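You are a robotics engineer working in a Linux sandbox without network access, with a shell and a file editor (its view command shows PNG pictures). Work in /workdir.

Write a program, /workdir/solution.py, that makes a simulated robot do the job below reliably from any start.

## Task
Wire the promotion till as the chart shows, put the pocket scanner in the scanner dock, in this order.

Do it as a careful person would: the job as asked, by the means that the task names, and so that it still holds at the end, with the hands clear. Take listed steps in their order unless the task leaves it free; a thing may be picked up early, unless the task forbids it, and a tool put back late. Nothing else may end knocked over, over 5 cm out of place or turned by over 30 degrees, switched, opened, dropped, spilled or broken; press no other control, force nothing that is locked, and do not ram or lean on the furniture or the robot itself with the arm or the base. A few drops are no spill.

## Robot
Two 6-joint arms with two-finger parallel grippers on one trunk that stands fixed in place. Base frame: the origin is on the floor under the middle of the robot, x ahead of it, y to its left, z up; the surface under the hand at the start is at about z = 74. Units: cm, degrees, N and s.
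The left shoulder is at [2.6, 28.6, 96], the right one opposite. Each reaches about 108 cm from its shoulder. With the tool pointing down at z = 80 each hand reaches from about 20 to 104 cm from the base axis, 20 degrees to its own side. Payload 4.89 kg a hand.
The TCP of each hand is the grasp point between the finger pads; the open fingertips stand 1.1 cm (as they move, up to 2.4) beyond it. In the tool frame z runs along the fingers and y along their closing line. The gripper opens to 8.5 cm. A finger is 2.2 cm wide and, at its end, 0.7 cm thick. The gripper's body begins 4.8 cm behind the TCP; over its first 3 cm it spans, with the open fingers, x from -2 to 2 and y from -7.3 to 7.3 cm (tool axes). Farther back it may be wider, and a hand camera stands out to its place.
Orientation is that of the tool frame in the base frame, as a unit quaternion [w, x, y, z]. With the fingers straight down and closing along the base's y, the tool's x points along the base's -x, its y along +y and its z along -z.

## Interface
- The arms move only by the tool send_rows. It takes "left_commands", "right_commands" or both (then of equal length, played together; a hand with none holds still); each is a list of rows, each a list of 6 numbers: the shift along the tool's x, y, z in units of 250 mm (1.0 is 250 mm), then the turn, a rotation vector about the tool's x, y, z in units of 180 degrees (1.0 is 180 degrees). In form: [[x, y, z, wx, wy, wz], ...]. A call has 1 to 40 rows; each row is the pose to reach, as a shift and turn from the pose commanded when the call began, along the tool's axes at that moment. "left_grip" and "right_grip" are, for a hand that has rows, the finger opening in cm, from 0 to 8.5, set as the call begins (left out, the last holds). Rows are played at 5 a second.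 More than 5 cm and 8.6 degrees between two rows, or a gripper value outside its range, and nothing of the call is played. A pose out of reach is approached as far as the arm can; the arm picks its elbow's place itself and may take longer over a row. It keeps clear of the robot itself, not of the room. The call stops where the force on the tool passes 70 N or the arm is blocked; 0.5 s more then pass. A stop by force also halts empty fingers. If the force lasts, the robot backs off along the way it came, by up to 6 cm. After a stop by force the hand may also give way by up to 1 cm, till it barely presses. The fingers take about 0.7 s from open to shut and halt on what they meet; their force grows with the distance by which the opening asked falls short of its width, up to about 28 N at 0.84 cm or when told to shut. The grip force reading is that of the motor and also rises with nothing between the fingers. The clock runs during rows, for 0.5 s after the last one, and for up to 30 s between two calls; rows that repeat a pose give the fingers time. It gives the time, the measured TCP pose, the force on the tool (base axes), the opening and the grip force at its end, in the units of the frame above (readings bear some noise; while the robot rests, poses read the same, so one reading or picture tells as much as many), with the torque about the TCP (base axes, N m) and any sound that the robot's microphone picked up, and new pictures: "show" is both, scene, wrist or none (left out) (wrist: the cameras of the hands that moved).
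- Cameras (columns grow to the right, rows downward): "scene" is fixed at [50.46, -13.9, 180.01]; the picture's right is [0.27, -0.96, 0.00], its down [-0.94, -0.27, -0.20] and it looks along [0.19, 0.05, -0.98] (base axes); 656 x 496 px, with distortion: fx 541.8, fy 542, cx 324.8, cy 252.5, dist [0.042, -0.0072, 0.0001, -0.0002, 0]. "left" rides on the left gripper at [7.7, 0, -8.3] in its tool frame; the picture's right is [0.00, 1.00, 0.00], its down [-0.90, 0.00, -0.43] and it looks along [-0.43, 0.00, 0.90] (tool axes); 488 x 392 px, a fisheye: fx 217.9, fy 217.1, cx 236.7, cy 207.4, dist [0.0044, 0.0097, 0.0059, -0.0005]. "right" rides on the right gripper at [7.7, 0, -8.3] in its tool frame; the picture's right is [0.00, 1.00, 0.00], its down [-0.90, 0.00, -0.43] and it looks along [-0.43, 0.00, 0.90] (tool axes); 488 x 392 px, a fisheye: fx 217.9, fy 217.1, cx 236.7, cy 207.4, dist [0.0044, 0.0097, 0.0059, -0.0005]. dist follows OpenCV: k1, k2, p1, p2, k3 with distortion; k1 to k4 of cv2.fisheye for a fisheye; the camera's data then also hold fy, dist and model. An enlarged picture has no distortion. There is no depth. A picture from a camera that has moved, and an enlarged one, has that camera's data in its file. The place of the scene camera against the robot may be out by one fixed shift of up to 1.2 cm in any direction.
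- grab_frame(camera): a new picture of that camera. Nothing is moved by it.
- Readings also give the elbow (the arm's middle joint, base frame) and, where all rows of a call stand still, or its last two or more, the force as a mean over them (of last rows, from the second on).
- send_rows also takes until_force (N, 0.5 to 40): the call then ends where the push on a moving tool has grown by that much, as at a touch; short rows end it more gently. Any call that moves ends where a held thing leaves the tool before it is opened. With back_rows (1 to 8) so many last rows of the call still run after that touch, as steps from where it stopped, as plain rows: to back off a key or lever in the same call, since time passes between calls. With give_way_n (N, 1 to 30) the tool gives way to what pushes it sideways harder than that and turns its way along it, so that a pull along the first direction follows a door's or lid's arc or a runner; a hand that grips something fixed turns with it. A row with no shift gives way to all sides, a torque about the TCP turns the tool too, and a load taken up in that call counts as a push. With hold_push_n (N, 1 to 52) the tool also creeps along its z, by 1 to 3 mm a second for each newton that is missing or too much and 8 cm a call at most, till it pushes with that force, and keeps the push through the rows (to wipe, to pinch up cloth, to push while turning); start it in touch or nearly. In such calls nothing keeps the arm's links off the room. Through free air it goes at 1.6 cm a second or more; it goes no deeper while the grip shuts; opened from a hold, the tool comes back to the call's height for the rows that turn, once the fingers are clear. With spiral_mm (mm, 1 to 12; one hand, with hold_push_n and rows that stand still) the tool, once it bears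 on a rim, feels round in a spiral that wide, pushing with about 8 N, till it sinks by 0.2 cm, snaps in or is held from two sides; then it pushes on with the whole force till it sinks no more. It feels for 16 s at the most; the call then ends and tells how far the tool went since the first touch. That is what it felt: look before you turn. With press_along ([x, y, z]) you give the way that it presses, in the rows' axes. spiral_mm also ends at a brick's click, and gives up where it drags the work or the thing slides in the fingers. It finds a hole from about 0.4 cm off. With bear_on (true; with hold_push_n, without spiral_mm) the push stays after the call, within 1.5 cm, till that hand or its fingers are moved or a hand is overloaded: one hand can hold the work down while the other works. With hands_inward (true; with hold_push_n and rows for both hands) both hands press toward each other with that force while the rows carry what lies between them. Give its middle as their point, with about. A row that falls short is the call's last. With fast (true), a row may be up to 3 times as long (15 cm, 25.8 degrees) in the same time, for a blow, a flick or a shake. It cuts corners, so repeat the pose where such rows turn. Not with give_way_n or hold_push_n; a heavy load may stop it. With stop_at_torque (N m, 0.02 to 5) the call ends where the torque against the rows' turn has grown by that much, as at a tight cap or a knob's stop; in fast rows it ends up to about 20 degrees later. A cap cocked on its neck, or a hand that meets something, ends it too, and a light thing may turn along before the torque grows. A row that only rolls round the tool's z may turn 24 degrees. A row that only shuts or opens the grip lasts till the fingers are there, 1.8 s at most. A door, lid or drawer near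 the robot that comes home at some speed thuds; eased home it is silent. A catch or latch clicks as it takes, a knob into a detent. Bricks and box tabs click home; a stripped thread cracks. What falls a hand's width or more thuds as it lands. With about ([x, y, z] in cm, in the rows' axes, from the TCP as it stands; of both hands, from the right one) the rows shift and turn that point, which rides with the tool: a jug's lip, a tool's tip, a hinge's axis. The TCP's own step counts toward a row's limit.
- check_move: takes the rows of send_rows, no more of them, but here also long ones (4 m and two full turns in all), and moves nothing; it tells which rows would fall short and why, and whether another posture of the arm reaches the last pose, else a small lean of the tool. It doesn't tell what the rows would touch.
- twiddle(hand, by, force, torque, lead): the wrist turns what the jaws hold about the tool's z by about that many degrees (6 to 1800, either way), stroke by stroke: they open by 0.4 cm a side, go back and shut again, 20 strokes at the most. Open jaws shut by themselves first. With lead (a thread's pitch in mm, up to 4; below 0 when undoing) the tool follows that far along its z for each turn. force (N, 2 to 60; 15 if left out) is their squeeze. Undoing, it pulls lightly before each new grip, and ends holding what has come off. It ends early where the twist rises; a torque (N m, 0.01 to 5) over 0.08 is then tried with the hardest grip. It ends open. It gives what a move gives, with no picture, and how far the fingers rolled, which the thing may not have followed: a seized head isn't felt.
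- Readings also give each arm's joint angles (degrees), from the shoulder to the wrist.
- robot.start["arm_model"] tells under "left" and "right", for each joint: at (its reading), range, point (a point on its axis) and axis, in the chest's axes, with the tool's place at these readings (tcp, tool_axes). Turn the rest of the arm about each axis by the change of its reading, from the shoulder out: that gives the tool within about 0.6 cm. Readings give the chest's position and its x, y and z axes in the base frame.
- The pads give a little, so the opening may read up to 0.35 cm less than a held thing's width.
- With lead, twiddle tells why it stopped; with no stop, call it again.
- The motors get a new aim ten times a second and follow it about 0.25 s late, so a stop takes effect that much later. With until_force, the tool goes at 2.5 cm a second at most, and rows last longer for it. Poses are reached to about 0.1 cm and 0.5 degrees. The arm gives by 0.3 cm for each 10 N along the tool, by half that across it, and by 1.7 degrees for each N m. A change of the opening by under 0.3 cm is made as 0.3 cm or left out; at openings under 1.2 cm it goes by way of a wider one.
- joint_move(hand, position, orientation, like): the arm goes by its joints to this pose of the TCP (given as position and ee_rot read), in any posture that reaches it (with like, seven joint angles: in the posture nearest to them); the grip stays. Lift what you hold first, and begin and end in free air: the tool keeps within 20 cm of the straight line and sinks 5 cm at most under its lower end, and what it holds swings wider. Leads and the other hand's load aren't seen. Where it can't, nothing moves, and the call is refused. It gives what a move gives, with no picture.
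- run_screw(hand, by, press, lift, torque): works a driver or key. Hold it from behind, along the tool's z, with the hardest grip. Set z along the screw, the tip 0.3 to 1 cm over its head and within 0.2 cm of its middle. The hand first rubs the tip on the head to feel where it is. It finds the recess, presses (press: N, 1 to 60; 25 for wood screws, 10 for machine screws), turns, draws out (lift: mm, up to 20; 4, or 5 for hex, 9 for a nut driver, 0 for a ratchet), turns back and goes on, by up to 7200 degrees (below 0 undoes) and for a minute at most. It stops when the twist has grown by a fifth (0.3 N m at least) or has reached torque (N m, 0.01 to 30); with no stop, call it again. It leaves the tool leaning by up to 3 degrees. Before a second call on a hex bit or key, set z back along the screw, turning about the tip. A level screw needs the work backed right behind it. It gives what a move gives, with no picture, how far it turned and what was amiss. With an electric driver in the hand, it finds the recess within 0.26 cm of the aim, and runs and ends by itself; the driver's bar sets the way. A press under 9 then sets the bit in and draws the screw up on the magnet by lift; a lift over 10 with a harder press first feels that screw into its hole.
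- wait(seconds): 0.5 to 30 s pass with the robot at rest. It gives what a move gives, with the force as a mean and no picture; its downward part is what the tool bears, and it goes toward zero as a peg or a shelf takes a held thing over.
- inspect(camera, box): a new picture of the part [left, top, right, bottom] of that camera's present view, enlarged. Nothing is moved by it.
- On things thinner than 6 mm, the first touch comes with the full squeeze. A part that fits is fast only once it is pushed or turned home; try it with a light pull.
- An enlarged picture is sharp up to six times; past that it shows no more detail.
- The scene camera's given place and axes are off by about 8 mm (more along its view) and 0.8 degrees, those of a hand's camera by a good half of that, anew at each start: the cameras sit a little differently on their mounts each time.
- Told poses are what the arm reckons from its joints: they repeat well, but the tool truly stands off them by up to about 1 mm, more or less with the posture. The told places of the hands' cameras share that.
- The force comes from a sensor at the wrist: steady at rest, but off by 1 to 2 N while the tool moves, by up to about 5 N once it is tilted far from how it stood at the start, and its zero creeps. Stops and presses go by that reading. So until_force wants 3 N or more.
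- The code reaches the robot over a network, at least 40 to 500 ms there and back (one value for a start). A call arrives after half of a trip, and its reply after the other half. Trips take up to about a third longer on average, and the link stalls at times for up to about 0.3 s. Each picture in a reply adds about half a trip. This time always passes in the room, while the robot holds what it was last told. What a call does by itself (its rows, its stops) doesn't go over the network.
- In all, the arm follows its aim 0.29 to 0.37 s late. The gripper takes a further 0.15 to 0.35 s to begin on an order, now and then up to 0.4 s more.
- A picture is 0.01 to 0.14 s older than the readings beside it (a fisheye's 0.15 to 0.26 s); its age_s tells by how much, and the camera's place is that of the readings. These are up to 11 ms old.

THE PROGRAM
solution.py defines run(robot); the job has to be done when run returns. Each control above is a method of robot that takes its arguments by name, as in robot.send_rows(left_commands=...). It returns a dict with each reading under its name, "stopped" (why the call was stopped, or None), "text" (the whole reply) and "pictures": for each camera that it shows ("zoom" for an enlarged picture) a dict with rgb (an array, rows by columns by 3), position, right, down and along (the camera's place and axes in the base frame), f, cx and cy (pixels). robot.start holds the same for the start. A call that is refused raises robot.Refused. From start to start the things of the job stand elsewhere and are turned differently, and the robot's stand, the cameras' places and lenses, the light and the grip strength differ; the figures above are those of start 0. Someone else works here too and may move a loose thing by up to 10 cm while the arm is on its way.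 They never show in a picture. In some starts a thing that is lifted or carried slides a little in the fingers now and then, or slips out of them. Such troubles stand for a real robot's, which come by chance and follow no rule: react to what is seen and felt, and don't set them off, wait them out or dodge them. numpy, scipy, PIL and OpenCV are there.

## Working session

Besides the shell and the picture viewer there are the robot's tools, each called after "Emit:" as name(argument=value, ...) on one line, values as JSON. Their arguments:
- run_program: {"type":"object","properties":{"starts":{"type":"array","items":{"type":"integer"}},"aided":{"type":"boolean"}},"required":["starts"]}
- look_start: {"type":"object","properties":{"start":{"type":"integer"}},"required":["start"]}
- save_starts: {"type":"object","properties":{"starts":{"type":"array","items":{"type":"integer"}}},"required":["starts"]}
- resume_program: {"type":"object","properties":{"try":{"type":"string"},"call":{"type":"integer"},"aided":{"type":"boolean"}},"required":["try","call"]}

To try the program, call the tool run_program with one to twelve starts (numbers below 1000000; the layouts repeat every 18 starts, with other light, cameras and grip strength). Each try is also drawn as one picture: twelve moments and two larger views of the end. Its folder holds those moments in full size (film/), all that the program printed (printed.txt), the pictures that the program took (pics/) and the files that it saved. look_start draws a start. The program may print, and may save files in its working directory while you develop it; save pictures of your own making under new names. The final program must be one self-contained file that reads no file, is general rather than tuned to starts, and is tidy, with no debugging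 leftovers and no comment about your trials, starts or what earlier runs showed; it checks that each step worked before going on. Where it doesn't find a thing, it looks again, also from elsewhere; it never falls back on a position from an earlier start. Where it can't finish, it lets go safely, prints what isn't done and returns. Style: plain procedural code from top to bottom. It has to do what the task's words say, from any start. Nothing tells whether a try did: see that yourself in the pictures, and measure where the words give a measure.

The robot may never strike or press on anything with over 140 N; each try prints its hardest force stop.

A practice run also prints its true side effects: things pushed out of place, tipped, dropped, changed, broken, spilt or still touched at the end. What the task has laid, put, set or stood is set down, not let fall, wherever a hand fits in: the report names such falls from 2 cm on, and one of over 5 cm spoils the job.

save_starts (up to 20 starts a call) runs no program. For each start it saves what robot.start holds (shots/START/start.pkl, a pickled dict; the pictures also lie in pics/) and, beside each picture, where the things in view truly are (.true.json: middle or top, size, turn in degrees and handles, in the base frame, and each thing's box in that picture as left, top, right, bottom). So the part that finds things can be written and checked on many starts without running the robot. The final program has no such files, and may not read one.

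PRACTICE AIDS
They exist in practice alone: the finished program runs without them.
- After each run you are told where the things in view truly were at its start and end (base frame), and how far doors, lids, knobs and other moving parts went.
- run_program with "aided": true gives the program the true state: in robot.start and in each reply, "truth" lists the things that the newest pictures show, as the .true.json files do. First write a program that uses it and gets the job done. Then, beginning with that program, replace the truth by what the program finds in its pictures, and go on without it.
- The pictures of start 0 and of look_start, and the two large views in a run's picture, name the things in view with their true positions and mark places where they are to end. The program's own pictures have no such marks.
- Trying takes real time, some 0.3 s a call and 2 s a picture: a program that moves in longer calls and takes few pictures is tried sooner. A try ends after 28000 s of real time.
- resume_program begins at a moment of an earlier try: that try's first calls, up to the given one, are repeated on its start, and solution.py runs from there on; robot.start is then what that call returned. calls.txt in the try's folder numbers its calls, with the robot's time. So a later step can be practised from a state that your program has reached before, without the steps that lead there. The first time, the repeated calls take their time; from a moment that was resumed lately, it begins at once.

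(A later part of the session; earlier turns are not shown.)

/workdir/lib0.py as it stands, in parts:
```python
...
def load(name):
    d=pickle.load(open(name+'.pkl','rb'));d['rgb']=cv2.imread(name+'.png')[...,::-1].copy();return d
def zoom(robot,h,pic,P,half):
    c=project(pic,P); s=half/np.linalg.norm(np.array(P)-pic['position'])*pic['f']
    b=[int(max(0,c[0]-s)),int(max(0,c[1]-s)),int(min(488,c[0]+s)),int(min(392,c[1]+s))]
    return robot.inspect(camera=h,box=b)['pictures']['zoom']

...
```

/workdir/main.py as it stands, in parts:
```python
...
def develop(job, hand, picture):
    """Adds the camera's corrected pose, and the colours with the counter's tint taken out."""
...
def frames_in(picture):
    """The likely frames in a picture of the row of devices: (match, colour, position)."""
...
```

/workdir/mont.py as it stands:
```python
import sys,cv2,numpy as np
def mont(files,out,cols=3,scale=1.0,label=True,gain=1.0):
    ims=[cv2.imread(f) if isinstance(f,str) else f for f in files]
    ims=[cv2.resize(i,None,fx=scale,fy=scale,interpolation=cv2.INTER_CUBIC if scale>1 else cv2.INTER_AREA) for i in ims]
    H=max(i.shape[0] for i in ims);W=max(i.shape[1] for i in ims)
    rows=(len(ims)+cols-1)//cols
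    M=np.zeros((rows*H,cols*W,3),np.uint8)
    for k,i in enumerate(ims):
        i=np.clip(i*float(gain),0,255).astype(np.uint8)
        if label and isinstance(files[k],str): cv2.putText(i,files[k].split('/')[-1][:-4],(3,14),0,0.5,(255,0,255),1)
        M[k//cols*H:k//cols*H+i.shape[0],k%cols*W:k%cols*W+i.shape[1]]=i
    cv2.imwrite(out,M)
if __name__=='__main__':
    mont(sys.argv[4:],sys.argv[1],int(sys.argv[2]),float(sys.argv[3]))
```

Emit:
run_program(starts=[1,12,17,4,7,2], aided=true)

```text
start 1: the program ran to its end; ended at 790 s after 482 calls; force stops 0; side effects: pos scanner was dropped, not set down; pocket scanner was let fall 11 cm into its place; picture: runs/010_start1/film.png
truly, at the start (base frame, cm): yellow lead middle [74.0, 34.3, 74.3]; yellow plug middle [79.8, 28.4, 74.6], turned -93.0 degrees; yellow plug middle [80.6, 39.5, 74.6], turned -94.0 degrees; blue lead middle [74.5, 38.3, 74.3]; blue plug middle [79.2, 23.8, 74.6], turned -104.0 degrees; blue plug middle [87.1, 47.8, 74.6], turned -109.0 degrees; green lead middle [70.7, 36.7, 74.3]; green plug middle [85.7, 18.5, 74.6], turned -81.0 degrees; green plug middle [78.4, 58.9, 74.6], turned -80.0 degrees; white lead middle [75.9, -3.7, 74.3]; white plug middle [85.7, 12.8, 74.6], turned -90.0 degrees; white plug middle [85.6, -20.5, 74.6], turned -90.0 degrees; red lead middle [76.2, 3.5, 74.3]; red plug middle [86.3, 3.8, 74.6], turned -131.0 degrees; red plug middle [75.6, -5.2, 74.6], turned -129.0 degrees; pocket scanner middle [80.0, -26.0, 79.0], turned 63.0 degrees
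truly, at the end (base frame, cm): yellow lead middle [83.5, 31.9, 76.7]; yellow plug middle [89.8, 26.3, 77.0], turned -90.0 degrees; yellow plug middle [89.8, 37.5, 77.0], turned -90.0 degrees; blue lead middle [80.6, 35.4, 75.3]; blue plug middle [89.6, 22.2, 77.0], turned -90.0 degrees; blue plug middle [89.6, 48.5, 77.0], turned -90.0 degrees; green lead middle [79.2, 37.6, 75.0]; green plug middle [89.6, 18.0, 77.0], turned -90.0 degrees; green plug middle [89.6, 59.0, 77.0], turned -90.0 degrees; white lead middle [81.3, -3.7, 75.5]; white plug middle [89.6, 13.7, 77.0], turned -90.0 degrees; white plug middle [89.5, -19.5, 77.0], turned -90.0 degrees; red lead middle [83.2, 2.5, 76.2]; red plug middle [89.6, 9.5, 77.0], turned -90.0 degrees; red plug middle [89.6, -4.5, 77.0], turned -90.0 degrees; pocket scanner middle [122.5, -16.4, 75.4], turned 115.0 degrees

start 12: the program ran to its end; ended at 1050 s after 518 calls; force stops 0; side effects: pos scanner was dropped, not set down; pocket scanner was let fall 10 cm into its place; picture: runs/010_start12/film.png
truly, at the start (base frame, cm): yellow lead middle [66.3, 28.4, 74.3]; yellow plug middle [73.9, 24.9, 74.6], turned -73.0 degrees; yellow plug middle [70.7, 35.5, 74.6], turned -73.0 degrees; blue lead middle [64.9, 30.6, 74.3]; blue plug middle [76.5, 19.7, 74.6], turned -78.0 degrees; blue plug middle [70.9, 45.4, 74.6], turned -78.0 degrees; green lead middle [57.1, 37.0, 72.2]; green plug middle [65.3, 15.1, 74.7], turned -101.0 degrees; green plug middle [71.2, 55.5, 74.6], turned -94.0 degrees; white lead middle [59.9, -8.0, 74.2]; white plug middle [65.9, 10.3, 74.6], turned -78.0 degrees; white plug middle [72.9, -22.3, 74.6], turned -78.0 degrees; red lead middle [65.4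, -9.0, 74.3]; red plug middle [67.0, 0.3, 74.6], turned -57.0 degrees; red plug middle [74.6, -11.5, 74.6], turned -57.0 degrees; pocket scanner middle [80.8, -0.6, 79.0], turned 128.0 degrees
truly, at the end (base frame, cm): yellow lead middle [73.3, 27.3, 76.9]; yellow plug middle [79.5, 21.5, 76.9], turned -94.0 degrees; yellow plug middle [79.8, 32.5, 77.0], turned -90.0 degrees; blue lead middle [70.7, 30.3, 75.3]; blue plug middle [79.6, 17.1, 77.0], turned -90.0 degrees; blue plug middle [79.6, 43.5, 77.0], turned -90.0 degrees; green lead middle [67.6, 33.7, 75.0]; green plug middle [79.6, 13.0, 77.0], turned -90.0 degrees; green plug middle [79.6, 54.0, 77.0], turned -90.0 degrees; white lead middle [69.8, -7.7, 75.1]; white plug middle [79.6, 8.7, 77.0], turned -90.0 degrees; white plug middle [79.5, -24.5, 77.0], turned -90.0 degrees; red lead middle [73.2, -2.5, 76.5]; red plug middle [79.6, 4.5, 77.0], turned -90.0 degrees; red plug middle [79.5, -9.5, 77.0], turned -90.0 degrees; pocket scanner middle [101.2, -24.5, 75.4], turned -90.0 degrees

start 17: the program ran to its end; ended at 940 s after 471 calls; force stops 0; side effects: none; picture: runs/010_start17/film.png
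truly, at the start (base frame, cm): yellow lead middle [75.7, 27.4, 74.3]; yellow plug middle [82.6, 22.5, 74.6], turned -84.0 degrees; yellow plug middle [81.3, 33.7, 74.6], turned -82.0 degrees; blue lead middle [72.4, 32.2, 74.3]; blue plug middle [80.7, 19.4, 74.6], turned -89.0 degrees; blue plug middle [82.7, 45.2, 74.6], turned -85.0 degrees; green lead middle [70.0, 35.5, 74.2]; green plug middle [77.3, 13.1, 74.6], turned -101.0 degrees; green plug middle [85.3, 53.3, 74.6], turned -101.0 degrees; white lead middle [81.8, -20.2, 74.2]; white plug middle [86.3, -1.4, 74.6], turned -73.0 degrees; white plug middle [96.0, -33.3, 74.6], turned -73.0 degrees; red lead middle [74.6, -3.2, 74.4]; red plug middle [81.2, 3.7, 74.6], turned -91.0 degrees; red plug middle [80.8, -10.4, 74.7], turned -91.0 degrees; pocket scanner middle [86.2, -18.0, 79.0], turned 18.0 degrees
truly, at the end (base frame, cm): yellow lead middle [83.5, 26.9, 76.6]; yellow plug middle [89.8, 21.4, 77.0], turned -90.0 degrees; yellow plug middle [89.8, 32.5, 77.0], turned -90.0 degrees; blue lead middle [80.7, 30.3, 75.3]; blue plug middle [89.6, 17.1, 77.0], turned -90.0 degrees; blue plug middle [89.6, 43.5, 77.0], turned -90.0 degrees; green lead middle [77.6, 33.6, 75.0]; green plug middle [89.6, 13.0, 77.0], turned -90.0 degrees; green plug middle [89.6, 54.0, 77.0], turned -90.0 degrees; white lead middle [81.3, -8.8, 75.5]; white plug middle [89.6, 8.7, 77.0], turned -90.0 degrees; white plug middle [89.5, -24.5, 77.0], turned -90.0 degrees; red lead middle [83.2, -2.4, 76.2]; red plug middle [89.6, 4.5, 77.0], turned -90.0 degrees; red plug middle [89.5, -9.5, 77.0], turned -90.0 degrees; pocket scanner middle [95.6, -24.6, 81.6], turned 90.0 degrees

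start 4: the program ran to its end; ended at 733 s after 452 calls; force stops 0; side effects: none; picture: runs/010_start4/film.png
truly, at the start (base frame, cm): yellow lead middle [64.4, 21.1, 74.3]; yellow plug middle [71.0, 16.0, 74.6], turned -86.0 degrees; yellow plug middle [70.2, 27.1, 74.6], turned -86.0 degrees; blue lead middle [60.9, 24.5, 74.5]; blue plug middle [71.0, 11.5, 74.6], turned -89.0 degrees; blue plug middle [68.6, 37.8, 74.6], turned -89.0 degrees; green lead middle [61.5, 28.5, 74.2]; green plug middle [72.2, 7.9, 74.6], turned -91.0 degrees; green plug middle [73.2, 48.8, 74.6], turned -91.0 degrees; white lead middle [60.6, -15.5, 74.2]; white plug middle [66.5, 2.9, 74.6], turned -77.0 degrees; white plug middle [73.7, -29.6, 74.6], turned -77.0 degrees; red lead middle [65.5, -10.2, 74.3]; red plug middle [70.6, -2.2, 74.6], turned -81.0 degrees; red plug middle [72.9, -16.2, 74.6], turned -81.0 degrees; pocket scanner middle [76.4, -7.4, 79.0], turned -2.0 degrees
truly, at the end (base frame, cm): yellow lead middle [73.5, 21.9, 76.6]; yellow plug middle [79.8, 16.4, 77.0], turned -90.0 degrees; yellow plug middle [79.8, 27.5, 77.0], turned -90.0 degrees; blue lead middle [70.7, 25.3, 75.3]; blue plug middle [79.6, 12.2, 77.0], turned -90.0 degrees; blue plug middle [79.6, 38.5, 77.0], turned -90.0 degrees; green lead middle [67.6, 28.7, 75.0]; green plug middle [79.6, 8.0, 77.0], turned -90.0 degrees; green plug middle [79.6, 49.0, 77.0], turned -90.0 degrees; white lead middle [70.0, -12.9, 75.1]; white plug middle [79.6, 3.7, 77.0], turned -90.0 degrees; white plug middle [79.5, -29.5, 77.0], turned -90.0 degrees; red lead middle [73.2, -7.5, 76.5]; red plug middle [79.6, -0.4, 77.0], turned -90.0 degrees; red plug middle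 [79.5, -14.5, 77.0], turned -90.0 degrees; pocket scanner middle [85.6, -29.5, 81.6], turned -91.0 degrees

start 7: the program ran to its end; ended at 734 s after 465 calls; force stops 0; side effects: none; picture: runs/010_start7/film.png
truly, at the start (base frame, cm): yellow lead middle [67.7, 24.8, 74.3]; yellow plug middle [74.9, 20.6, 74.6], turned -78.0 degrees; yellow plug middle [72.6, 31.5, 74.6], turned -78.0 degrees; blue lead middle [64.8, 23.0, 74.3]; blue plug middle [77.0, 12.7, 74.6], turned -75.0 degrees; blue plug middle [70.0, 38.1, 74.6], turned -75.0 degrees; green lead middle [58.5, 31.9, 73.8]; green plug middle [65.7, 9.6, 74.6], turned -101.0 degrees; green plug middle [73.6, 49.8, 74.6], turned -101.0 degrees; white lead middle [66.9, -11.1, 74.2]; white plug middle [76.5, 5.6, 74.6], turned -90.0 degrees; white plug middle [76.8, -27.7, 74.6], turned -90.0 degrees; red lead middle [64.4, -16.2, 74.6]; red plug middle [68.6, -7.7, 74.7], turned -75.0 degrees; red plug middle [72.4, -21.3, 74.6], turned -75.0 degrees; pocket scanner middle [86.7, -39.7, 79.0], turned 173.0 degrees
truly, at the end (base frame, cm): yellow lead middle [73.5, 21.9, 76.6]; yellow plug middle [79.8, 16.4, 77.0], turned -90.0 degrees; yellow plug middle [79.8, 27.5, 77.0], turned -90.0 degrees; blue lead middle [70.7, 25.3, 75.3]; blue plug middle [79.6, 12.2, 77.0], turned -90.0 degrees; blue plug middle [79.6, 38.5, 77.0], turned -90.0 degrees; green lead middle [67.6, 28.8, 74.9]; green plug middle [79.6, 8.0, 77.0], turned -91.0 degrees; green plug middle [79.6, 49.0, 77.0], turned -90.0 degrees; white lead middle [69.8, -12.8, 75.1]; white plug middle [79.6, 3.7, 77.0], turned -90.0 degrees; white plug middle [79.5, -29.5, 77.0], turned -90.0 degrees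; red lead middle [73.2, -7.5, 76.5]; red plug middle [79.6, -0.4, 77.0], turned -90.0 degrees; red plug middle [79.5, -14.5, 77.0], turned -90.0 degrees; pocket scanner middle [85.5, -29.5, 81.6], turned 90.0 degrees

start 2: the program ran to its end; ended at 112 s after 41 calls; force stops 0; side effects: none; picture: runs/010_start2/film.png
truly, at the start (base frame, cm): yellow lead middle [69.0, 36.4, 74.3]; yellow plug middle [75.1, 30.7, 74.6], turned -91.0 degrees; yellow plug middle [75.3, 41.8, 74.6], turned -91.0 degrees; blue lead middle [62.8, 39.2, 74.3]; blue plug middle [68.7, 24.5, 74.6], turned -103.0 degrees; blue plug middle [74.6, 50.0, 74.6], turned -103.0 degrees; green lead middle [61.0, 38.6, 74.3]; green plug middle [75.4, 19.8, 74.6], turned -84.0 degrees; green plug middle [70.6, 60.5, 74.6], turned -80.0 degrees; white lead middle [64.5, -14.1, 74.3]; white plug middle [71.5, 4.0, 74.6], turned -81.0 degrees; white plug middle [76.7, -29.0, 74.6], turned -81.0 degrees; red lead middle [67.1, 2.1, 74.3]; red plug middle [72.0, 10.2, 74.6], turned -79.0 degrees; red plug middle [74.7, -3.6, 74.6], turned -79.0 degrees; pocket scanner middle [75.0, -10.6, 79.0], turned -109.0 degrees
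truly, at the end (base frame, cm): yellow lead middle [69.0, 36.4, 74.3]; yellow plug middle [75.1, 30.7, 74.6], turned -91.0 degrees; yellow plug middle [75.3, 41.8, 74.6], turned -91.0 degrees; blue lead middle [62.8, 39.2, 74.3]; blue plug middle [68.7, 24.5, 74.6], turned -103.0 degrees; blue plug middle [74.6, 50.0, 74.6], turned -103.0 degrees; green lead middle [61.0, 38.6, 74.3]; green plug middle [75.4, 19.8, 74.6], turned -84.0 degrees; green plug middle [70.6, 60.5, 74.6], turned -80.0 degrees; white lead middle [64.5, -14.1, 74.3]; white plug middle [71.5, 4.0, 74.6], turned -81.0 degrees; white plug middle [76.7, -29.0, 74.6], turned -81.0 degrees; red lead middle [67.1, 2.1, 74.3]; red plug middle [72.0, 10.2, 74.6], turned -79.0 degrees; red plug middle [74.7, -3.6, 74.6], turned -79.0 degrees; pocket scanner middle [75.0, -10.6, 79.0], turned -109.0 degrees
```

```bash
cd /workdir; python3 brief.py runs/010_start*/printed.txt | cut -c1-900; for s in 1 12; do echo; grep -n -A14 "wire_end" runs/010_start$s/printed.txt | tail -1 >/dev/null; tail -22 runs/010_start$s/printed.txt | cut -c1-260; done
```

```text
== 010_start1
 find:T pick:< |6 stand:T find:T clear:T ;79 printer/r ;116 reader/y ok ;146 CARD/y |5 ROOM ok ;194 display/b ok ;222 DISPLAY/b ok ;255 BELL/g ok ;284 bell/g ok ;318 SCAN/w ok ;348 dock/w ok ;382 PRINT/r ok ;413 printer/r ok find:T pick:< |6 |6 |6 THUD stand:F find:F dock:F
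Not done: the scanner is not in its dock.
== 010_start12
 find:T pick:< |6 stand:T find:T clear:T ;80 printer/r ;117 CARD/y ok ;147 reader/y ok ;182 DISPLAY/b |5 ROOM ok ;237 display/b ok ;272 bell/g ok ;303 BELL/g ok ;341 dock/w ok ;373 SCAN/w ok ;409 printer/r ok ;441 PRINT/r ok find:T pick:< |6 |6 |6 THUD stand:F find:F dock:F
Not done: the scanner is not in its dock.
== 010_start17
 find:T pick:< |6 stand:T find:T clear:T ;80 printer/r ;118 CARD/y |5 |5 ROOM ok ;163 reader/y ok ;196 display/b ok ;227 DISPLAY/b ok ;262 bell/g ok ;290 BELL/g ok ;325 dock/w ok ;357 SCAN/w ok ;393 PRINT/r ok ;423 printer/r ok find:T pick:< |6 stand:T dock:T
The till is wired and the scanner is in its dock.
== 010_start2

Not done: the sockets were not all found, so nothing is wired and the scanner is not docked.
== 010_start4
 find:T pick:< |6 |6 stand:T find:T clear:T ;80 PRINT/r ;122 CARD/y ok ;150 reader/y ok ;183 DISPLAY/b ok ;211 display/b ok ;244 bell/g ok ;272 BELL/g ok ;308 dock/w ok ;337 SCAN/w ok ;371 printer/r ok ;402 PRINT/r ok find:T pick:< |6 stand:T dock:T
The till is wired and the scanner is in its dock.
== 010_start7
 find:T clear:T ;80 PRINT/r ;95 CARD/y ok ;125 reader/y ok ;159 DISPLAY/b ok ;187 display/b ok ;220 bell/g ok ;248 BELL/g ok ;285 dock/w ok ;316 SCAN/w SLID[-0.06 -1.6 ] MISS0.15 |4 chkNone ;352 SCAN/w ok ;385 printer/r ok ;415 PRINT/r ok find:T pick:< |6 stand:T dock:T
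The till is wired and the scanner is in its dock.

[452|738]    send right 4 [] at [100.84, -34.68, 83.77] F [0.1, 0.1, 0.0] gap 6.6 0.0
[453|740] pick_scanner -> <[1.48 0.   4.55] [-179.9  -19.7  180. ]> 
[456|746]   fit049 fit_held_scanner teal <[ 95.75 -19.77  85.46] [ 0.3 -3.8  1. ]> share 0.74 n1 0.0s ERR [ 0.25 -0.07 -0.84] yaw 1.0 tilt 0 z [81.3, 91.3]
[456|746] fit_held_scanner -> <[ 1.58 -0.09  5.33] [-179.4  -15.8  179.3]> 
[459|752]    send right 6 ['STOP11 the force on the tool '] at [95.78, -19.52, 89.03] F [1.6, 0.4, -1.9] gap 4.6 36.0
[461|754]   fit050 fit_held_scanner teal <[ 95.47 -19.62  86.17] [-0.   0.5 -0.2]> share 0.73 n1 0.1s ERR [ 0.27 -0.12 -0.93] yaw 0.8 tilt 4 z [82.0, 92.2]
[461|754] fit_held_scanner -> <[ 1.57 -0.09  5.42] [-179.5  -15.9  179.4]> 
[464|760]    send right 6 ['STOP11 the force on the tool '] at [95.58, -19.5, 89.25] F [0.1, 0.9, 0.8] gap 4.6 36.9
[466|762]   fit051 fit_held_scanner teal <[ 95.59 -19.64  86.14] [-0.   0.1 -0. ]> share 0.73 n1 0.1s ERR [ 0.19 -0.14 -0.86] yaw 1.0 tilt 4 z [81.9, 92.1]
[466|762] fit_held_scanner -> <[ 1.55 -0.1   5.43] [-179.6  -16.   179.4]> 
[468|767]    send right 6 ['STOP12 the force on the tool '] at [95.56, -19.54, 89.25] F [0.3, 0.0, 0.8] gap 4.6 36.6
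[470|771]    send right  ['heard: thud'] at [95.59, -19.52, 91.82] F [0.0, -0.1, -0.6] gap 6.6 0.0
[471|772] stand_scanner 3.40 -> False 
[474|776]    send right  ['right hand out of reach, approached as far as the arm can: row 3 (row 3: joint 3 at its end (1 is at the shoulder); short by 3.6 cm and 5.0 degrees)'] at [97.83, -16.21, 97.54] F [-0.5, -0.1, 0.5] gap 8.52 0.1
[475|777]    send right  ['right hand out of reach, approached as far as the arm can: row 2 (row 2: joint 3 at its end (1 is at the shoulder); short by 0.9 cm and 3.0 degrees)'] at [99.3, -17.76, 96.86] F [-0.5, 0.6, -0.3] gap 8.52 0.1
[478|782]    send right  ['right hand out of reach, approached as far as the arm can: row 4 (row 4: joint 3 at its end (1 is at the shoulder); short by 1.0 cm and 1.0 degrees)'] at [96.06, -11.23, 96.95] F [0.3, 0.0, -0.7] gap 8.52 0.1
[479|783]    send right  ['right hand out of reach, approached as far as the arm can: row 2 (row 2: joint 3 at its end (1 is at the shoulder); short by 1.1 cm and 3.0 degrees)'] at [97.97, -13.49, 96.48] F [-0.5, 0.5, -0.3] gap 8.52 0.1
[481|785] find_scanner -> False 
[481|785] dock_scanner -> False 
Not done: the scanner is not in its dock.

                                                                                                                                                                                                                                                                    

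[479|967]   fit049 pick_scanner teal <[ 90.84 -39.53  79.03] [0.2 0.2 0.4]> share 0.97 n1 0.0s ERR [-0.06  0.17  0.03] yaw -0.6 tilt 0 z [74.0, 84.0]
[480|971]    send right 4 [] at [90.78, -39.47, 83.73] F [0.3, 0.1, 0.2] gap 6.59 0.2
[481|974] pick_scanner -> <[ 1.54 -0.    4.51] [ 179.9  -19.8 -179.9]> 
[484|981]   fit050 fit_held_scanner teal <[ 85.62 -24.4   85.42] [-0.3 -4.3 -0.5]> share 0.71 n1 0.0s ERR [ 0.12  0.1  -0.78] yaw -0.5 tilt 0 z [81.2, 91.2]
[484|981] fit_held_scanner -> <[1.64 0.06 5.31] [ 179.7  -15.8 -179.5]> 
[486|987]    send right 6 ['STOP11 the force on the tool '] at [85.53, -24.53, 89.27] F [0.4, -0.2, 0.9] gap 4.59 35.4
[488|989]   fit051 fit_held_scanner teal <[ 85.44 -24.44  86.08] [ 0.  -0.  -0.5]> share 0.71 n1 0.0s ERR [ 0.04  0.16 -0.92] yaw -0.5 tilt 4 z [81.9, 92.1]
[488|989] fit_held_scanner -> <[1.65 0.09 5.41] [ 179.7  -15.7 -179.5]> 
[491|997]    send right 6 ['STOP11 the force on the tool '] at [85.52, -24.53, 89.28] F [1.0, 0.3, 0.7] gap 4.59 36.0
[493|999]   fit052 fit_held_scanner teal <[ 85.47 -24.43  86.12] [ 0.   0.2 -0.3]> share 0.70 n1 0.1s ERR [ 0.07  0.17 -0.88] yaw -0.3 tilt 4 z [81.9, 92.1]
[493|999] fit_held_scanner -> <[1.61 0.06 5.4 ] [ 179.7  -15.9 -179.7]> 
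[496|1006]    send right 6 ['STOP11 the force on the tool '] at [85.54, -24.51, 89.27] F [0.7, 0.3, 1.4] gap 4.59 35.2
[498|1011]    send right  ['heard: thud'] at [85.41, -24.54, 91.8] F [0.1, 0.5, -0.1] gap 6.59 0.2
[499|1013] stand_scanner 3.40 -> False 
[505|1022]   fit053 find_scanner teal <[ 99.5  -25.31  78.91] [   0.1    0.2 -100.7]> share 0.40 n6 0.4s ERR [-1.7  -0.81  3.51] yaw 79.3 tilt 90 z [74.0, 76.8]
[511|1033]   fit054 find_scanner teal <[ 99.72 -24.23  78.93] [ -0.2   0.3 -92. ]> share 0.33 n6 0.5s ERR [-1.48  0.27  3.53] yaw 88.0 tilt 90 z [74.0, 76.8]
[517|1045]   fit055 find_scanner teal <[ 97.66 -22.75  78.91] [  0.1  -0.4 -77.5]> share 0.47 n6 0.5s ERR [-3.54  1.75  3.51] yaw -77.5 tilt 90 z [74.0, 76.8]
[517|1045] find_scanner -> False 
[517|1045] dock_scanner -> False 
Not done: the scanner is not in its dock.

                                                                                                                                                                                                                                                                    
```

```bash
cd /workdir && cat ov.py; ls runs/010_start2/pics | head -50; python3 ov.py runs/010_start12 50 51 49; sed -n '/^\[182|/,/^\[237|/p' runs/010_start12/printed.txt | cut -c1-250
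```

```text
import sys,pickle,numpy as np,cv2
import main as M
from mont import mont
def load(f):
    d=pickle.load(open(f,'rb'))
    for p in d['pics']: p['colours']=p['colours'].astype(np.float32)
    return d
def draw(d,pose=None,k=0,scale=1):
    p=d['pics'][k]; pose=pose or d['pose']
    im=np.clip(p['colours'][...,::-1]*170,0,255).astype(np.uint8).copy()
    e=M.edges_of(d['colour'],M.seen_from(pose,p['pose'])[0])
    for u in M.project(p,pose[0]+e[0]@pose[1].T): cv2.circle(im,tuple(np.int32(np.round(u*8))),8,(255,0,255),-1,cv2.LINE_AA,3)
    return im
if __name__=='__main__':
    ims=[]
    for n in sys.argv[2:]:
        d=load(f'{sys.argv[1]}/fit{int(n):03d}.pkl')
        for k in range(len(d['pics'])):
            im=draw(d,k=k); cv2.putText(im,f"{n} {d['who']} {d['share']:.2f}",(3,14),0,0.5,(255,0,255),1); ims.append(im)
    mont(ims,'v/a.png',3,1)
000_left.json
000_left.png
000_right.json
000_right.png
000_scene.json
000_scene.png
004_zoom.json
004_zoom.png
006_zoom.json
006_zoom.png
009_zoom.json
009_zoom.png
012_zoom.json
012_zoom.png
015_zoom.json
015_zoom.png
018_zoom.json
018_zoom.png
022_zoom.json
022_zoom.png
026_zoom.json
026_zoom.png
029_zoom.json
029_zoom.png
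032_zoom.json
032_zoom.png
035_zoom.json
035_zoom.png
038_zoom.json
038_zoom.png
041_zoom.json
041_zoom.png
044_zoom.json
044_zoom.png
047_zoom.json
047_zoom.png
050_zoom.json
050_zoom.png
053_zoom.json
053_zoom.png
056_zoom.json
056_zoom.png
[182|374] measure_socket left the till's DISPLAY socket/blue -> True <[81.11 17.11 77.  ] [0. 0. 0.]>
[185|379] find_plug left the till's DISPLAY socket/blue the customer display/blue -> <[76.67 19.63 74.6 ] [ 0.  0. 15.]> 
[191|386]   fit013 fit_lying_plug blue <[76.64 19.62 74.67] [ 0.1  0.7 12.2]> share 1.00 n1 0.0s ERR [ 0.09 -0.09  0.07] yaw 0.2 tilt 90 z [74.0, 75.2]
[196|390]   fit014 fit_lying_plug blue <[76.6  19.6  74.64] [ 0.   0.3 12. ]> share 0.98 n1 0.0s ERR [ 0.05 -0.11  0.04] yaw 0.0 tilt 90 z [74.0, 75.2]
[198|395]    send left 5 ['STOP5 the force on the tool '] at [74.94, 19.22, 77.71] F [-1.8, -0.5, 1.3] gap 2.27 0.4
[198|395] lower_onto left 0.30 -> False 
[201|402]    send left 5 [] at [72.57, 18.76, 76.71] F [0.8, 1.0, -1.6] gap 2.27 0.0
[201|402] lower_onto left 0.55 -> True 
[202|406]    send left 12 [] at [74.9, 19.29, 76.78] F [-0.9, -0.1, -2.0] gap 2.27 0.0
[204|410] make_room left -> None 
[211|418]   fit015 fit_lying_plug blue <[76.65 19.63 74.65] [ 0.   0.6 12.1]> share 1.00 n1 0.0s ERR [ 0.1  -0.09  0.06] yaw 0.1 tilt 90 z [74.0, 75.2]
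[216|422]   fit016 fit_lying_plug blue <[76.6  19.61 74.65] [ 0.   0.4 12. ]> share 0.98 n1 0.0s ERR [ 0.05 -0.1   0.05] yaw -0.0 tilt 90 z [74.0, 75.2]
[218|428]    send left 5 [] at [74.94, 19.21, 76.69] F [0.8, 0.5, -1.0] gap 2.27 0.1
[218|428] lower_onto left 0.30 -> True 
[219|430] grip_plug left blue -> <[-0.26  0.    2.73] [179.7 -35.  179.9]> 1.59
[219|430] pick_plug left blue -> <[-0.26  0.    2.73] [179.7 -35.  179.9]> 
[224|438]   fit017 fit_held_plug blue <[76.91 17.09 76.8 ] [ 0.2 -3.6  0.2]> share 0.46 n1 0.2s ERR [ 0.46 -0.01 -0.2 ] yaw 0.2 tilt 90 z [76.3, 77.6]
[224|438] fit_held_plug left blue -> <[-0.5  -0.04  3.07] [180.  -31.3 180. ]> 
[224|438] slid? [-0.24  0.33] False
[224|438] carry_plug left the till's DISPLAY socket/blue -> <[-0.26 -0.04  2.73] [179.7 -35.  179.9]> 
[227|449]    send left 24 ['heard: snap'] at [77.99, 17.13, 79.14] F [-19.7, 3.8, 0.3] gap 1.59 35.7
[227|449] push_home left the till's DISPLAY socket/blue -> True rel [0.03 0.01 0.02] heldy -0.04
[229|454] plug_in left the till's DISPLAY socket/blue -> True 
[233|461]   fit018 sticks_out blue <[79.71 17.09 77.  ] [-0.2  0.4 -0.2]> share 0.99 n2 0.1s ERR [ 0.06 -0.01  0.  ] yaw -0.2 tilt 90 z [76.4, 77.6]
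[233|461] sticks_out left the till's DISPLAY socket/blue -> -0.01 
[233|461] wire_end the till's DISPLAY socket/blue the customer display/blue -> True 
[237|470] measure_socket left the customer display/blue -> True <[81.14 43.39 77.  ] [ 0.  0. -0.]>
```

View /workdir/v/a.png

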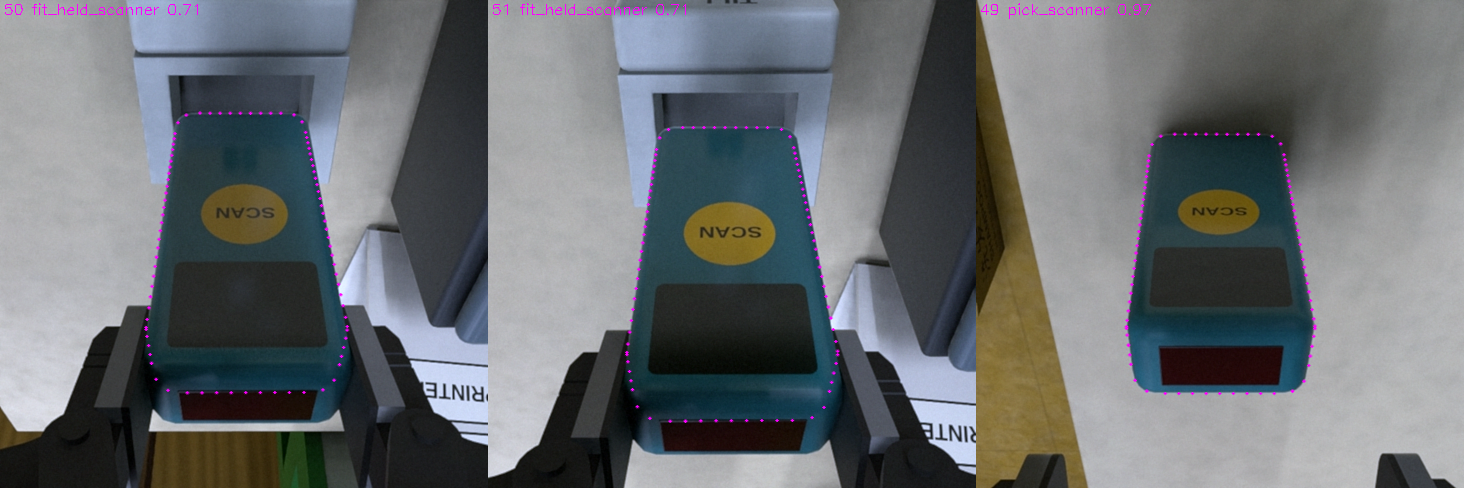

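```bash
cd /workdir && sed -n '/^\[117|/,/^\[182|/p' runs/010_start12/printed.txt | grep -v "send left 5\|lower_onto\|pick_plug" | cut -c1-220; ls runs/010_start12/ | head -5;  ls runs/010_start12/pics | grep -c true; cat mont.py; python3 - <<'EOF'
import cv2,glob
from mont import mont
fs=sorted(glob.glob('runs/010_start2/pics/*zoom.png'))
mont([cv2.imread(fs[i]) for i in (0,1,3,6,7,12)],'v/a.png',3,1)
EOF
```

```text
[117|245] measure_socket left the till's CARD socket/yellow -> True <[81.11 21.28 77.  ] [0. 0. 0.]>
[120|251] find_plug left the till's CARD socket/yellow the card reader/yellow -> <[73.91 24.67 74.6 ] [ 0.  0. 15.]> 
[124|257]   fit005 fit_lying_plug yellow <[73.83 24.76 74.61] [ 0.1  0.7 16.5]> share 1.00 n1 0.0s ERR [ 0.07 -0.1   0.01] yaw -0.5 tilt 90 z [74.0, 75.2]
[127|260]   fit006 fit_lying_plug yellow <[73.83 24.75 74.6 ] [ 0.   0.1 16.5]> share 1.00 n1 0.0s ERR [ 0.08 -0.11 -0.  ] yaw -0.5 tilt 90 z [74.0, 75.2]
[130|268] grip_plug left yellow -> <[-0.27 -0.    2.24] [-179.9  -15.   180. ]> 1.59
[135|276]   fit007 fit_held_plug yellow <[76.39 21.21 76.84] [ 0.1 -3.9  0.3]> share 0.57 n1 0.0s ERR [ 0.24 -0.09 -0.15] yaw 0.3 tilt 90 z [76.4, 77.6]
[135|276] fit_held_plug left yellow -> <[-0.41 -0.08  2.43] [-180.   -10.9  180. ]> 
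[135|276] slid? [-0.26  0.25] False
[135|276] carry_plug left the till's CARD socket/yellow -> <[-0.27 -0.08  2.24] [-179.9  -15.   180. ]> 
[137|285]    send left 24 ['heard: snap'] at [78.89, 21.3, 79.1] F [-20.3, 2.3, 2.2] gap 1.59 35.7
[137|285] push_home left the till's CARD socket/yellow -> True rel [-0.01 -0.06 -0.01] heldy -0.08
[139|290] plug_in left the till's CARD socket/yellow -> True 
[143|296]   fit008 sticks_out yellow <[79.76 21.31 77.  ] [0.9 0.6 0.2]> share 0.99 n2 0.0s ERR [ 0.11  0.01 -0.  ] yaw 0.2 tilt 90 z [76.4, 77.6]
[143|296] sticks_out left the till's CARD socket/yellow -> -0.04 
[143|296] wire_end the till's CARD socket/yellow the card reader/yellow -> True 
[147|304] measure_socket left the card reader/yellow -> True <[81.08 32.41 77.  ] [0.  0.  0.1]>
[150|309] find_plug left the card reader/yellow the till's CARD socket/yellow -> <[71.38 34.93 74.6 ] [ 0.  0. 45.]> 
[154|316]   fit009 fit_lying_plug yellow <[71.41 35.01 74.6 ] [-0.   0.5 46.7]> share 1.00 n1 0.0s ERR [ 0.12 -0.08 -0.01] yaw -0.3 tilt 90 z [74.0, 75.2]
[157|319]   fit010 fit_lying_plug yellow <[71.43 34.98 74.57] [ 0.   0.  46.7]> share 0.99 n1 0.0s ERR [ 0.13 -0.11 -0.03] yaw -0.3 tilt 90 z [74.0, 75.2]
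[160|327] grip_plug left yellow -> <[-0.26 -0.    2.31] [-179.9  -15.1 -179.7]> 1.59
[165|336]   fit011 fit_held_plug yellow <[76.41 32.3  76.83] [ 0.  -3.3  0.1]> share 0.56 n1 0.0s ERR [ 0.26 -0.1  -0.16] yaw 0.1 tilt 90 z [76.4, 77.6]
[165|336] fit_held_plug left yellow -> <[-0.42 -0.09  2.5 ] [-180.   -12.1  179.9]> 
[165|336] slid? [-0.23  0.11] False
[165|336] carry_plug left the card reader/yellow -> <[-0.26 -0.09  2.31] [-179.9  -15.1 -179.7]> 
[168|347]    send left 24 ['heard: snap'] at [78.86, 32.5, 79.18] F [-19.0, -0.7, 4.1] gap 1.59 36.0
[168|347] push_home left the card reader/yellow -> True rel [0.   0.   0.01] heldy -0.09
[170|352] plug_in left the card reader/yellow -> True 
[174|359]   fit012 sticks_out yellow <[79.77 32.42 77.  ] [-0.1  0.3  0. ]> share 0.99 n2 0.1s ERR [ 0.12 -0.08  0.  ] yaw 0.0 tilt 90 z [76.4, 77.6]
[174|359] sticks_out left the card reader/yellow -> -0.09 
[174|359] wire_end the card reader/yellow the till's CARD socket/yellow -> True 
[177|364] find_plug left the customer display/blue the till's DISPLAY socket/blue -> <[71.14 45.38 74.6 ] [ 0.  0. 15.]> 
[179|368] find_plug left the till's DISPLAY socket/blue the customer display/blue -> <[76.66 19.6  74.6 ] [ 0.  0. 15.]> 
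[182|374] measure_socket left the till's DISPLAY socket/blue -> True <[81.11 17.11 77.  ] [0. 0. 0.]>
calls.txt
film
film.png
fit001.pkl
fit002.pkl
0
import sys,cv2,numpy as np
def mont(files,out,cols=3,scale=1.0,label=True,gain=1.0):
    ims=[cv2.imread(f) if isinstance(f,str) else f for f in files]
    ims=[cv2.resize(i,None,fx=scale,fy=scale,interpolation=cv2.INTER_CUBIC if scale>1 else cv2.INTER_AREA) for i in ims]
    H=max(i.shape[0] for i in ims);W=max(i.shape[1] for i in ims)
    rows=(len(ims)+cols-1)//cols
    M=np.zeros((rows*H,cols*W,3),np.uint8)
    for k,i in enumerate(ims):
        i=np.clip(i*float(gain),0,255).astype(np.uint8)
        if label and isinstance(files[k],str): cv2.putText(i,files[k].split('/')[-1][:-4],(3,14),0,0.5,(255,0,255),1)
        M[k//cols*H:k//cols*H+i.shape[0],k%cols*W:k%cols*W+i.shape[1]]=i
    cv2.imwrite(out,M)
if __name__=='__main__':
    mont(sys.argv[4:],sys.argv[1],int(sys.argv[2]),float(sys.argv[3]))
```

View /workdir/v/a.png

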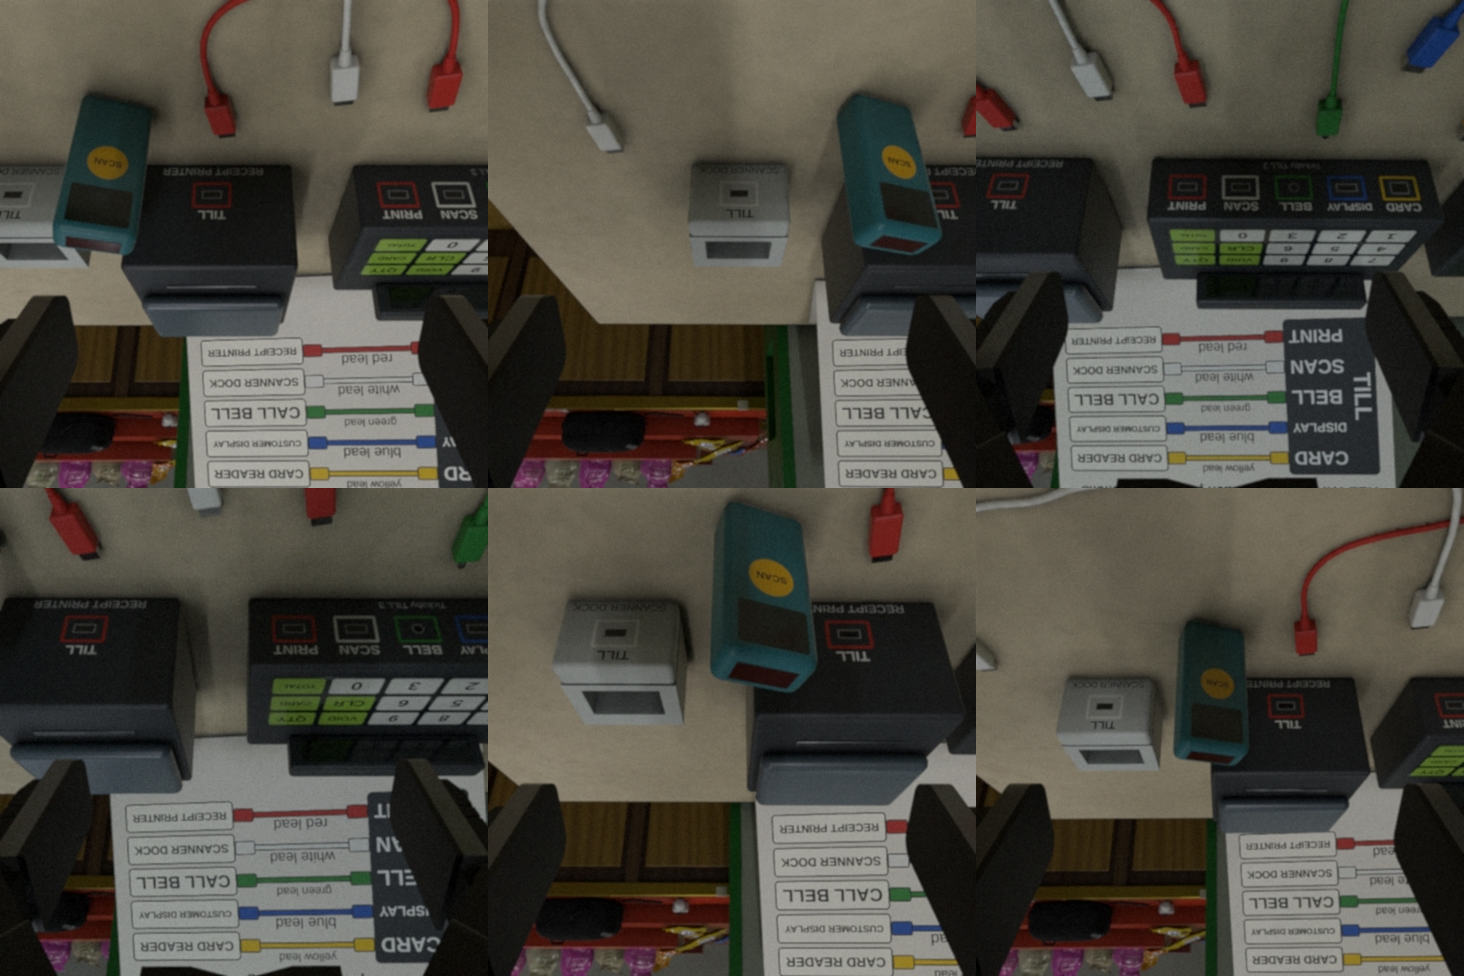

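```bash
cd /workdir && cat runs/010_start2/pics/006_zoom.json; cat lib0.py | head -40; cat > t8.py <<'EOF'
import sys,glob,json,numpy as np,cv2
import main as M
np.set_printoptions(precision=2,suppress=True,linewidth=200)
def loadpic(f):
    j=json.load(open(f[:-4]+'.json')); j['rgb']=cv2.imread(f)[...,::-1].copy(); return j
if __name__=='__main__':
  job={'tint':{},'mounting':{'left':np.zeros(6),'right':np.zeros(6)}}
  for f in sorted(glob.glob(sys.argv[1]+'/pics/*zoom.png'))[:int(sys.argv[2])]:
    p=loadpic(f); hand='left' if p['position'][1]>0 else 'right'
    p=M.develop(job,hand,p)
    print(f[-12:],[(round(float(m),2),c,q[:2].round(1).tolist()) for m,c,q in M.frames_in(p)])
EOF
python3 t8.py runs/010_start2 18
```

```text
{"position": [50.93, -19.94, 95.36], "right": [-0.0019, 1.0, -0.003], "down": [0.4922, 0.0035, 0.8705], "along": [0.8705, 0.0002, -0.4922], "f": 459.4, "cx": 245.8, "cy": 208.1, "age_s": 0.183}import numpy as np, cv2, pickle
from scipy.spatial.transform import Rotation as Rot
DOWN=np.array([[-1.,0,0],[0,1,0],[0,0,-1]])
S={}
def note(r):
    S['r']=r; return r
def pose(h):
    r=S['r']; q=r[h+'_ee_rot']
    return np.array(r[h+'_position'],float), Rot.from_quat([q[1],q[2],q[3],q[0]]).as_matrix()
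def ori(yaw=0,pitch=0):
    # pitch>0: fingers point forward
    return Rot.from_euler('z',yaw,degrees=True).as_matrix()@Rot.from_euler('y',-pitch,degrees=True).as_matrix()@DOWN
def rows_to(h,p,R,step=3.0,ang=7.0):
    p0,R0=pose(h)
    d=R0.T@(np.array(p,float)-p0); w=Rot.from_matrix(R0.T@R).as_rotvec(degrees=True)
    n=int(max(1,np.ceil(np.linalg.norm(d)/step),np.ceil(np.linalg.norm(w)/ang)))
    return [list(d*k/n/25)+list(w*k/n/180) for k in range(1,n+1)]
def move(robot,h,p,R,grip=None,step=3.0,settle=3,**kw):
    rows=rows_to(h,p,R,step); a={h+'_commands':rows+[rows[-1]]*settle}
    if grip is not None: a[h+'_grip']=grip
    r=note(robot.send_rows(**a,**kw))
    if r['stopped']: print('stopped',r['stopped'])
    return r
def save(name,pic,extra=None):
    cv2.imwrite(name+'.png',pic['rgb'][...,::-1])
    d={k:v for k,v in pic.items() if k!='rgb'}
    d['state']={k:v for k,v in S['r'].items() if k not in('pictures',)}
    d['extra']=extra
    pickle.dump(d,open(name+'.pkl','wb'))
def camR(pic): return np.array([pic['right'],pic['down'],pic['along']],float).T
def project(pic,P):
    P=np.asarray(P,float); q=(P-pic['position'])@camR(pic)
    f=pic['f']; fy=pic.get('fy',f)
    if pic.get('model')=='fisheye':
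        r=np.hypot(q[...,0],q[...,1])+1e-12; t=np.arctan2(r,q[...,2]); k=pic['dist']
        s=t*(1+k[0]*t**2+k[1]*t**4+k[2]*t**6+k[3]*t**8)/r
        return np.stack([pic['cx']+f*q[...,0]*s,pic['cy']+fy*q[...,1]*s],-1)
    x=q[...,0]/q[...,2];y=q[...,1]/q[...,2]
    if pic.get('dist') is not None:
        k=pic['dist'];r2=x*x+y*y;s=1+k[0]*r2+k[1]*r2**2;x=x*s;y=y*s
004_zoom.png [(0.75, 'white', [81.2, 14.0]), (0.61, 'red', [81.2, 9.7]), (0.52, 'red', [80.8, -4.7])]
006_zoom.png []
009_zoom.png []
012_zoom.png [(0.52, 'red', [80.1, -3.9]), (0.47, 'red', [80.1, 9.4]), (0.43, None, [80.5, 25.2]), (0.42, 'white', [80.1, 13.3])]
015_zoom.png [(0.54, 'blue', [80.1, 22.5]), (0.51, 'yellow', [80.1, 26.5]), (0.41, None, [80.1, 36.8])]
018_zoom.png [(0.58, 'yellow', [80.1, 38.1]), (0.5, 'blue', [80.1, 48.4])]
022_zoom.png [(0.48, 'white', [80.8, 13.0]), (0.44, 'red', [80.5, -4.1])]
026_zoom.png [(0.66, 'red', [80.8, -4.4])]
029_zoom.png [(0.55, 'white', [80.8, -19.4])]
032_zoom.png [(0.51, 'yellow', [80.8, 25.7]), (0.42, 'red', [80.5, 9.9])]
035_zoom.png [(0.5, None, [80.5, 27.0])]
038_zoom.png [(0.48, 'blue', [80.5, 49.0])]
041_zoom.png [(0.71, 'red', [81.2, -4.5]), (0.49, 'white', [81.2, -19.9])]
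044_zoom.png [(0.59, 'white', [81.2, -19.5])]
047_zoom.png []
050_zoom.png [(0.58, 'white', [80.1, 12.8]), (0.45, 'blue', [80.1, 20.6]), (0.43, 'red', [79.8, -4.3])]
053_zoom.png [(0.63, 'white', [80.1, 14.0]), (0.55, 'yellow', [80.1, 25.9]), (0.54, 'yellow', [80.1, 36.2]), (0.53, 'blue', [80.1, 21.9]), (0.41, None, [80.1, 10.0])]
056_zoom.png [(0.54, 'yellow', [79.8, 27.2]), (0.45, 'green', [80.1, 57.7]), (0.44, None, [80.1, 37.5]), (0.41, 'blue', [79.8, 47.8])]
```

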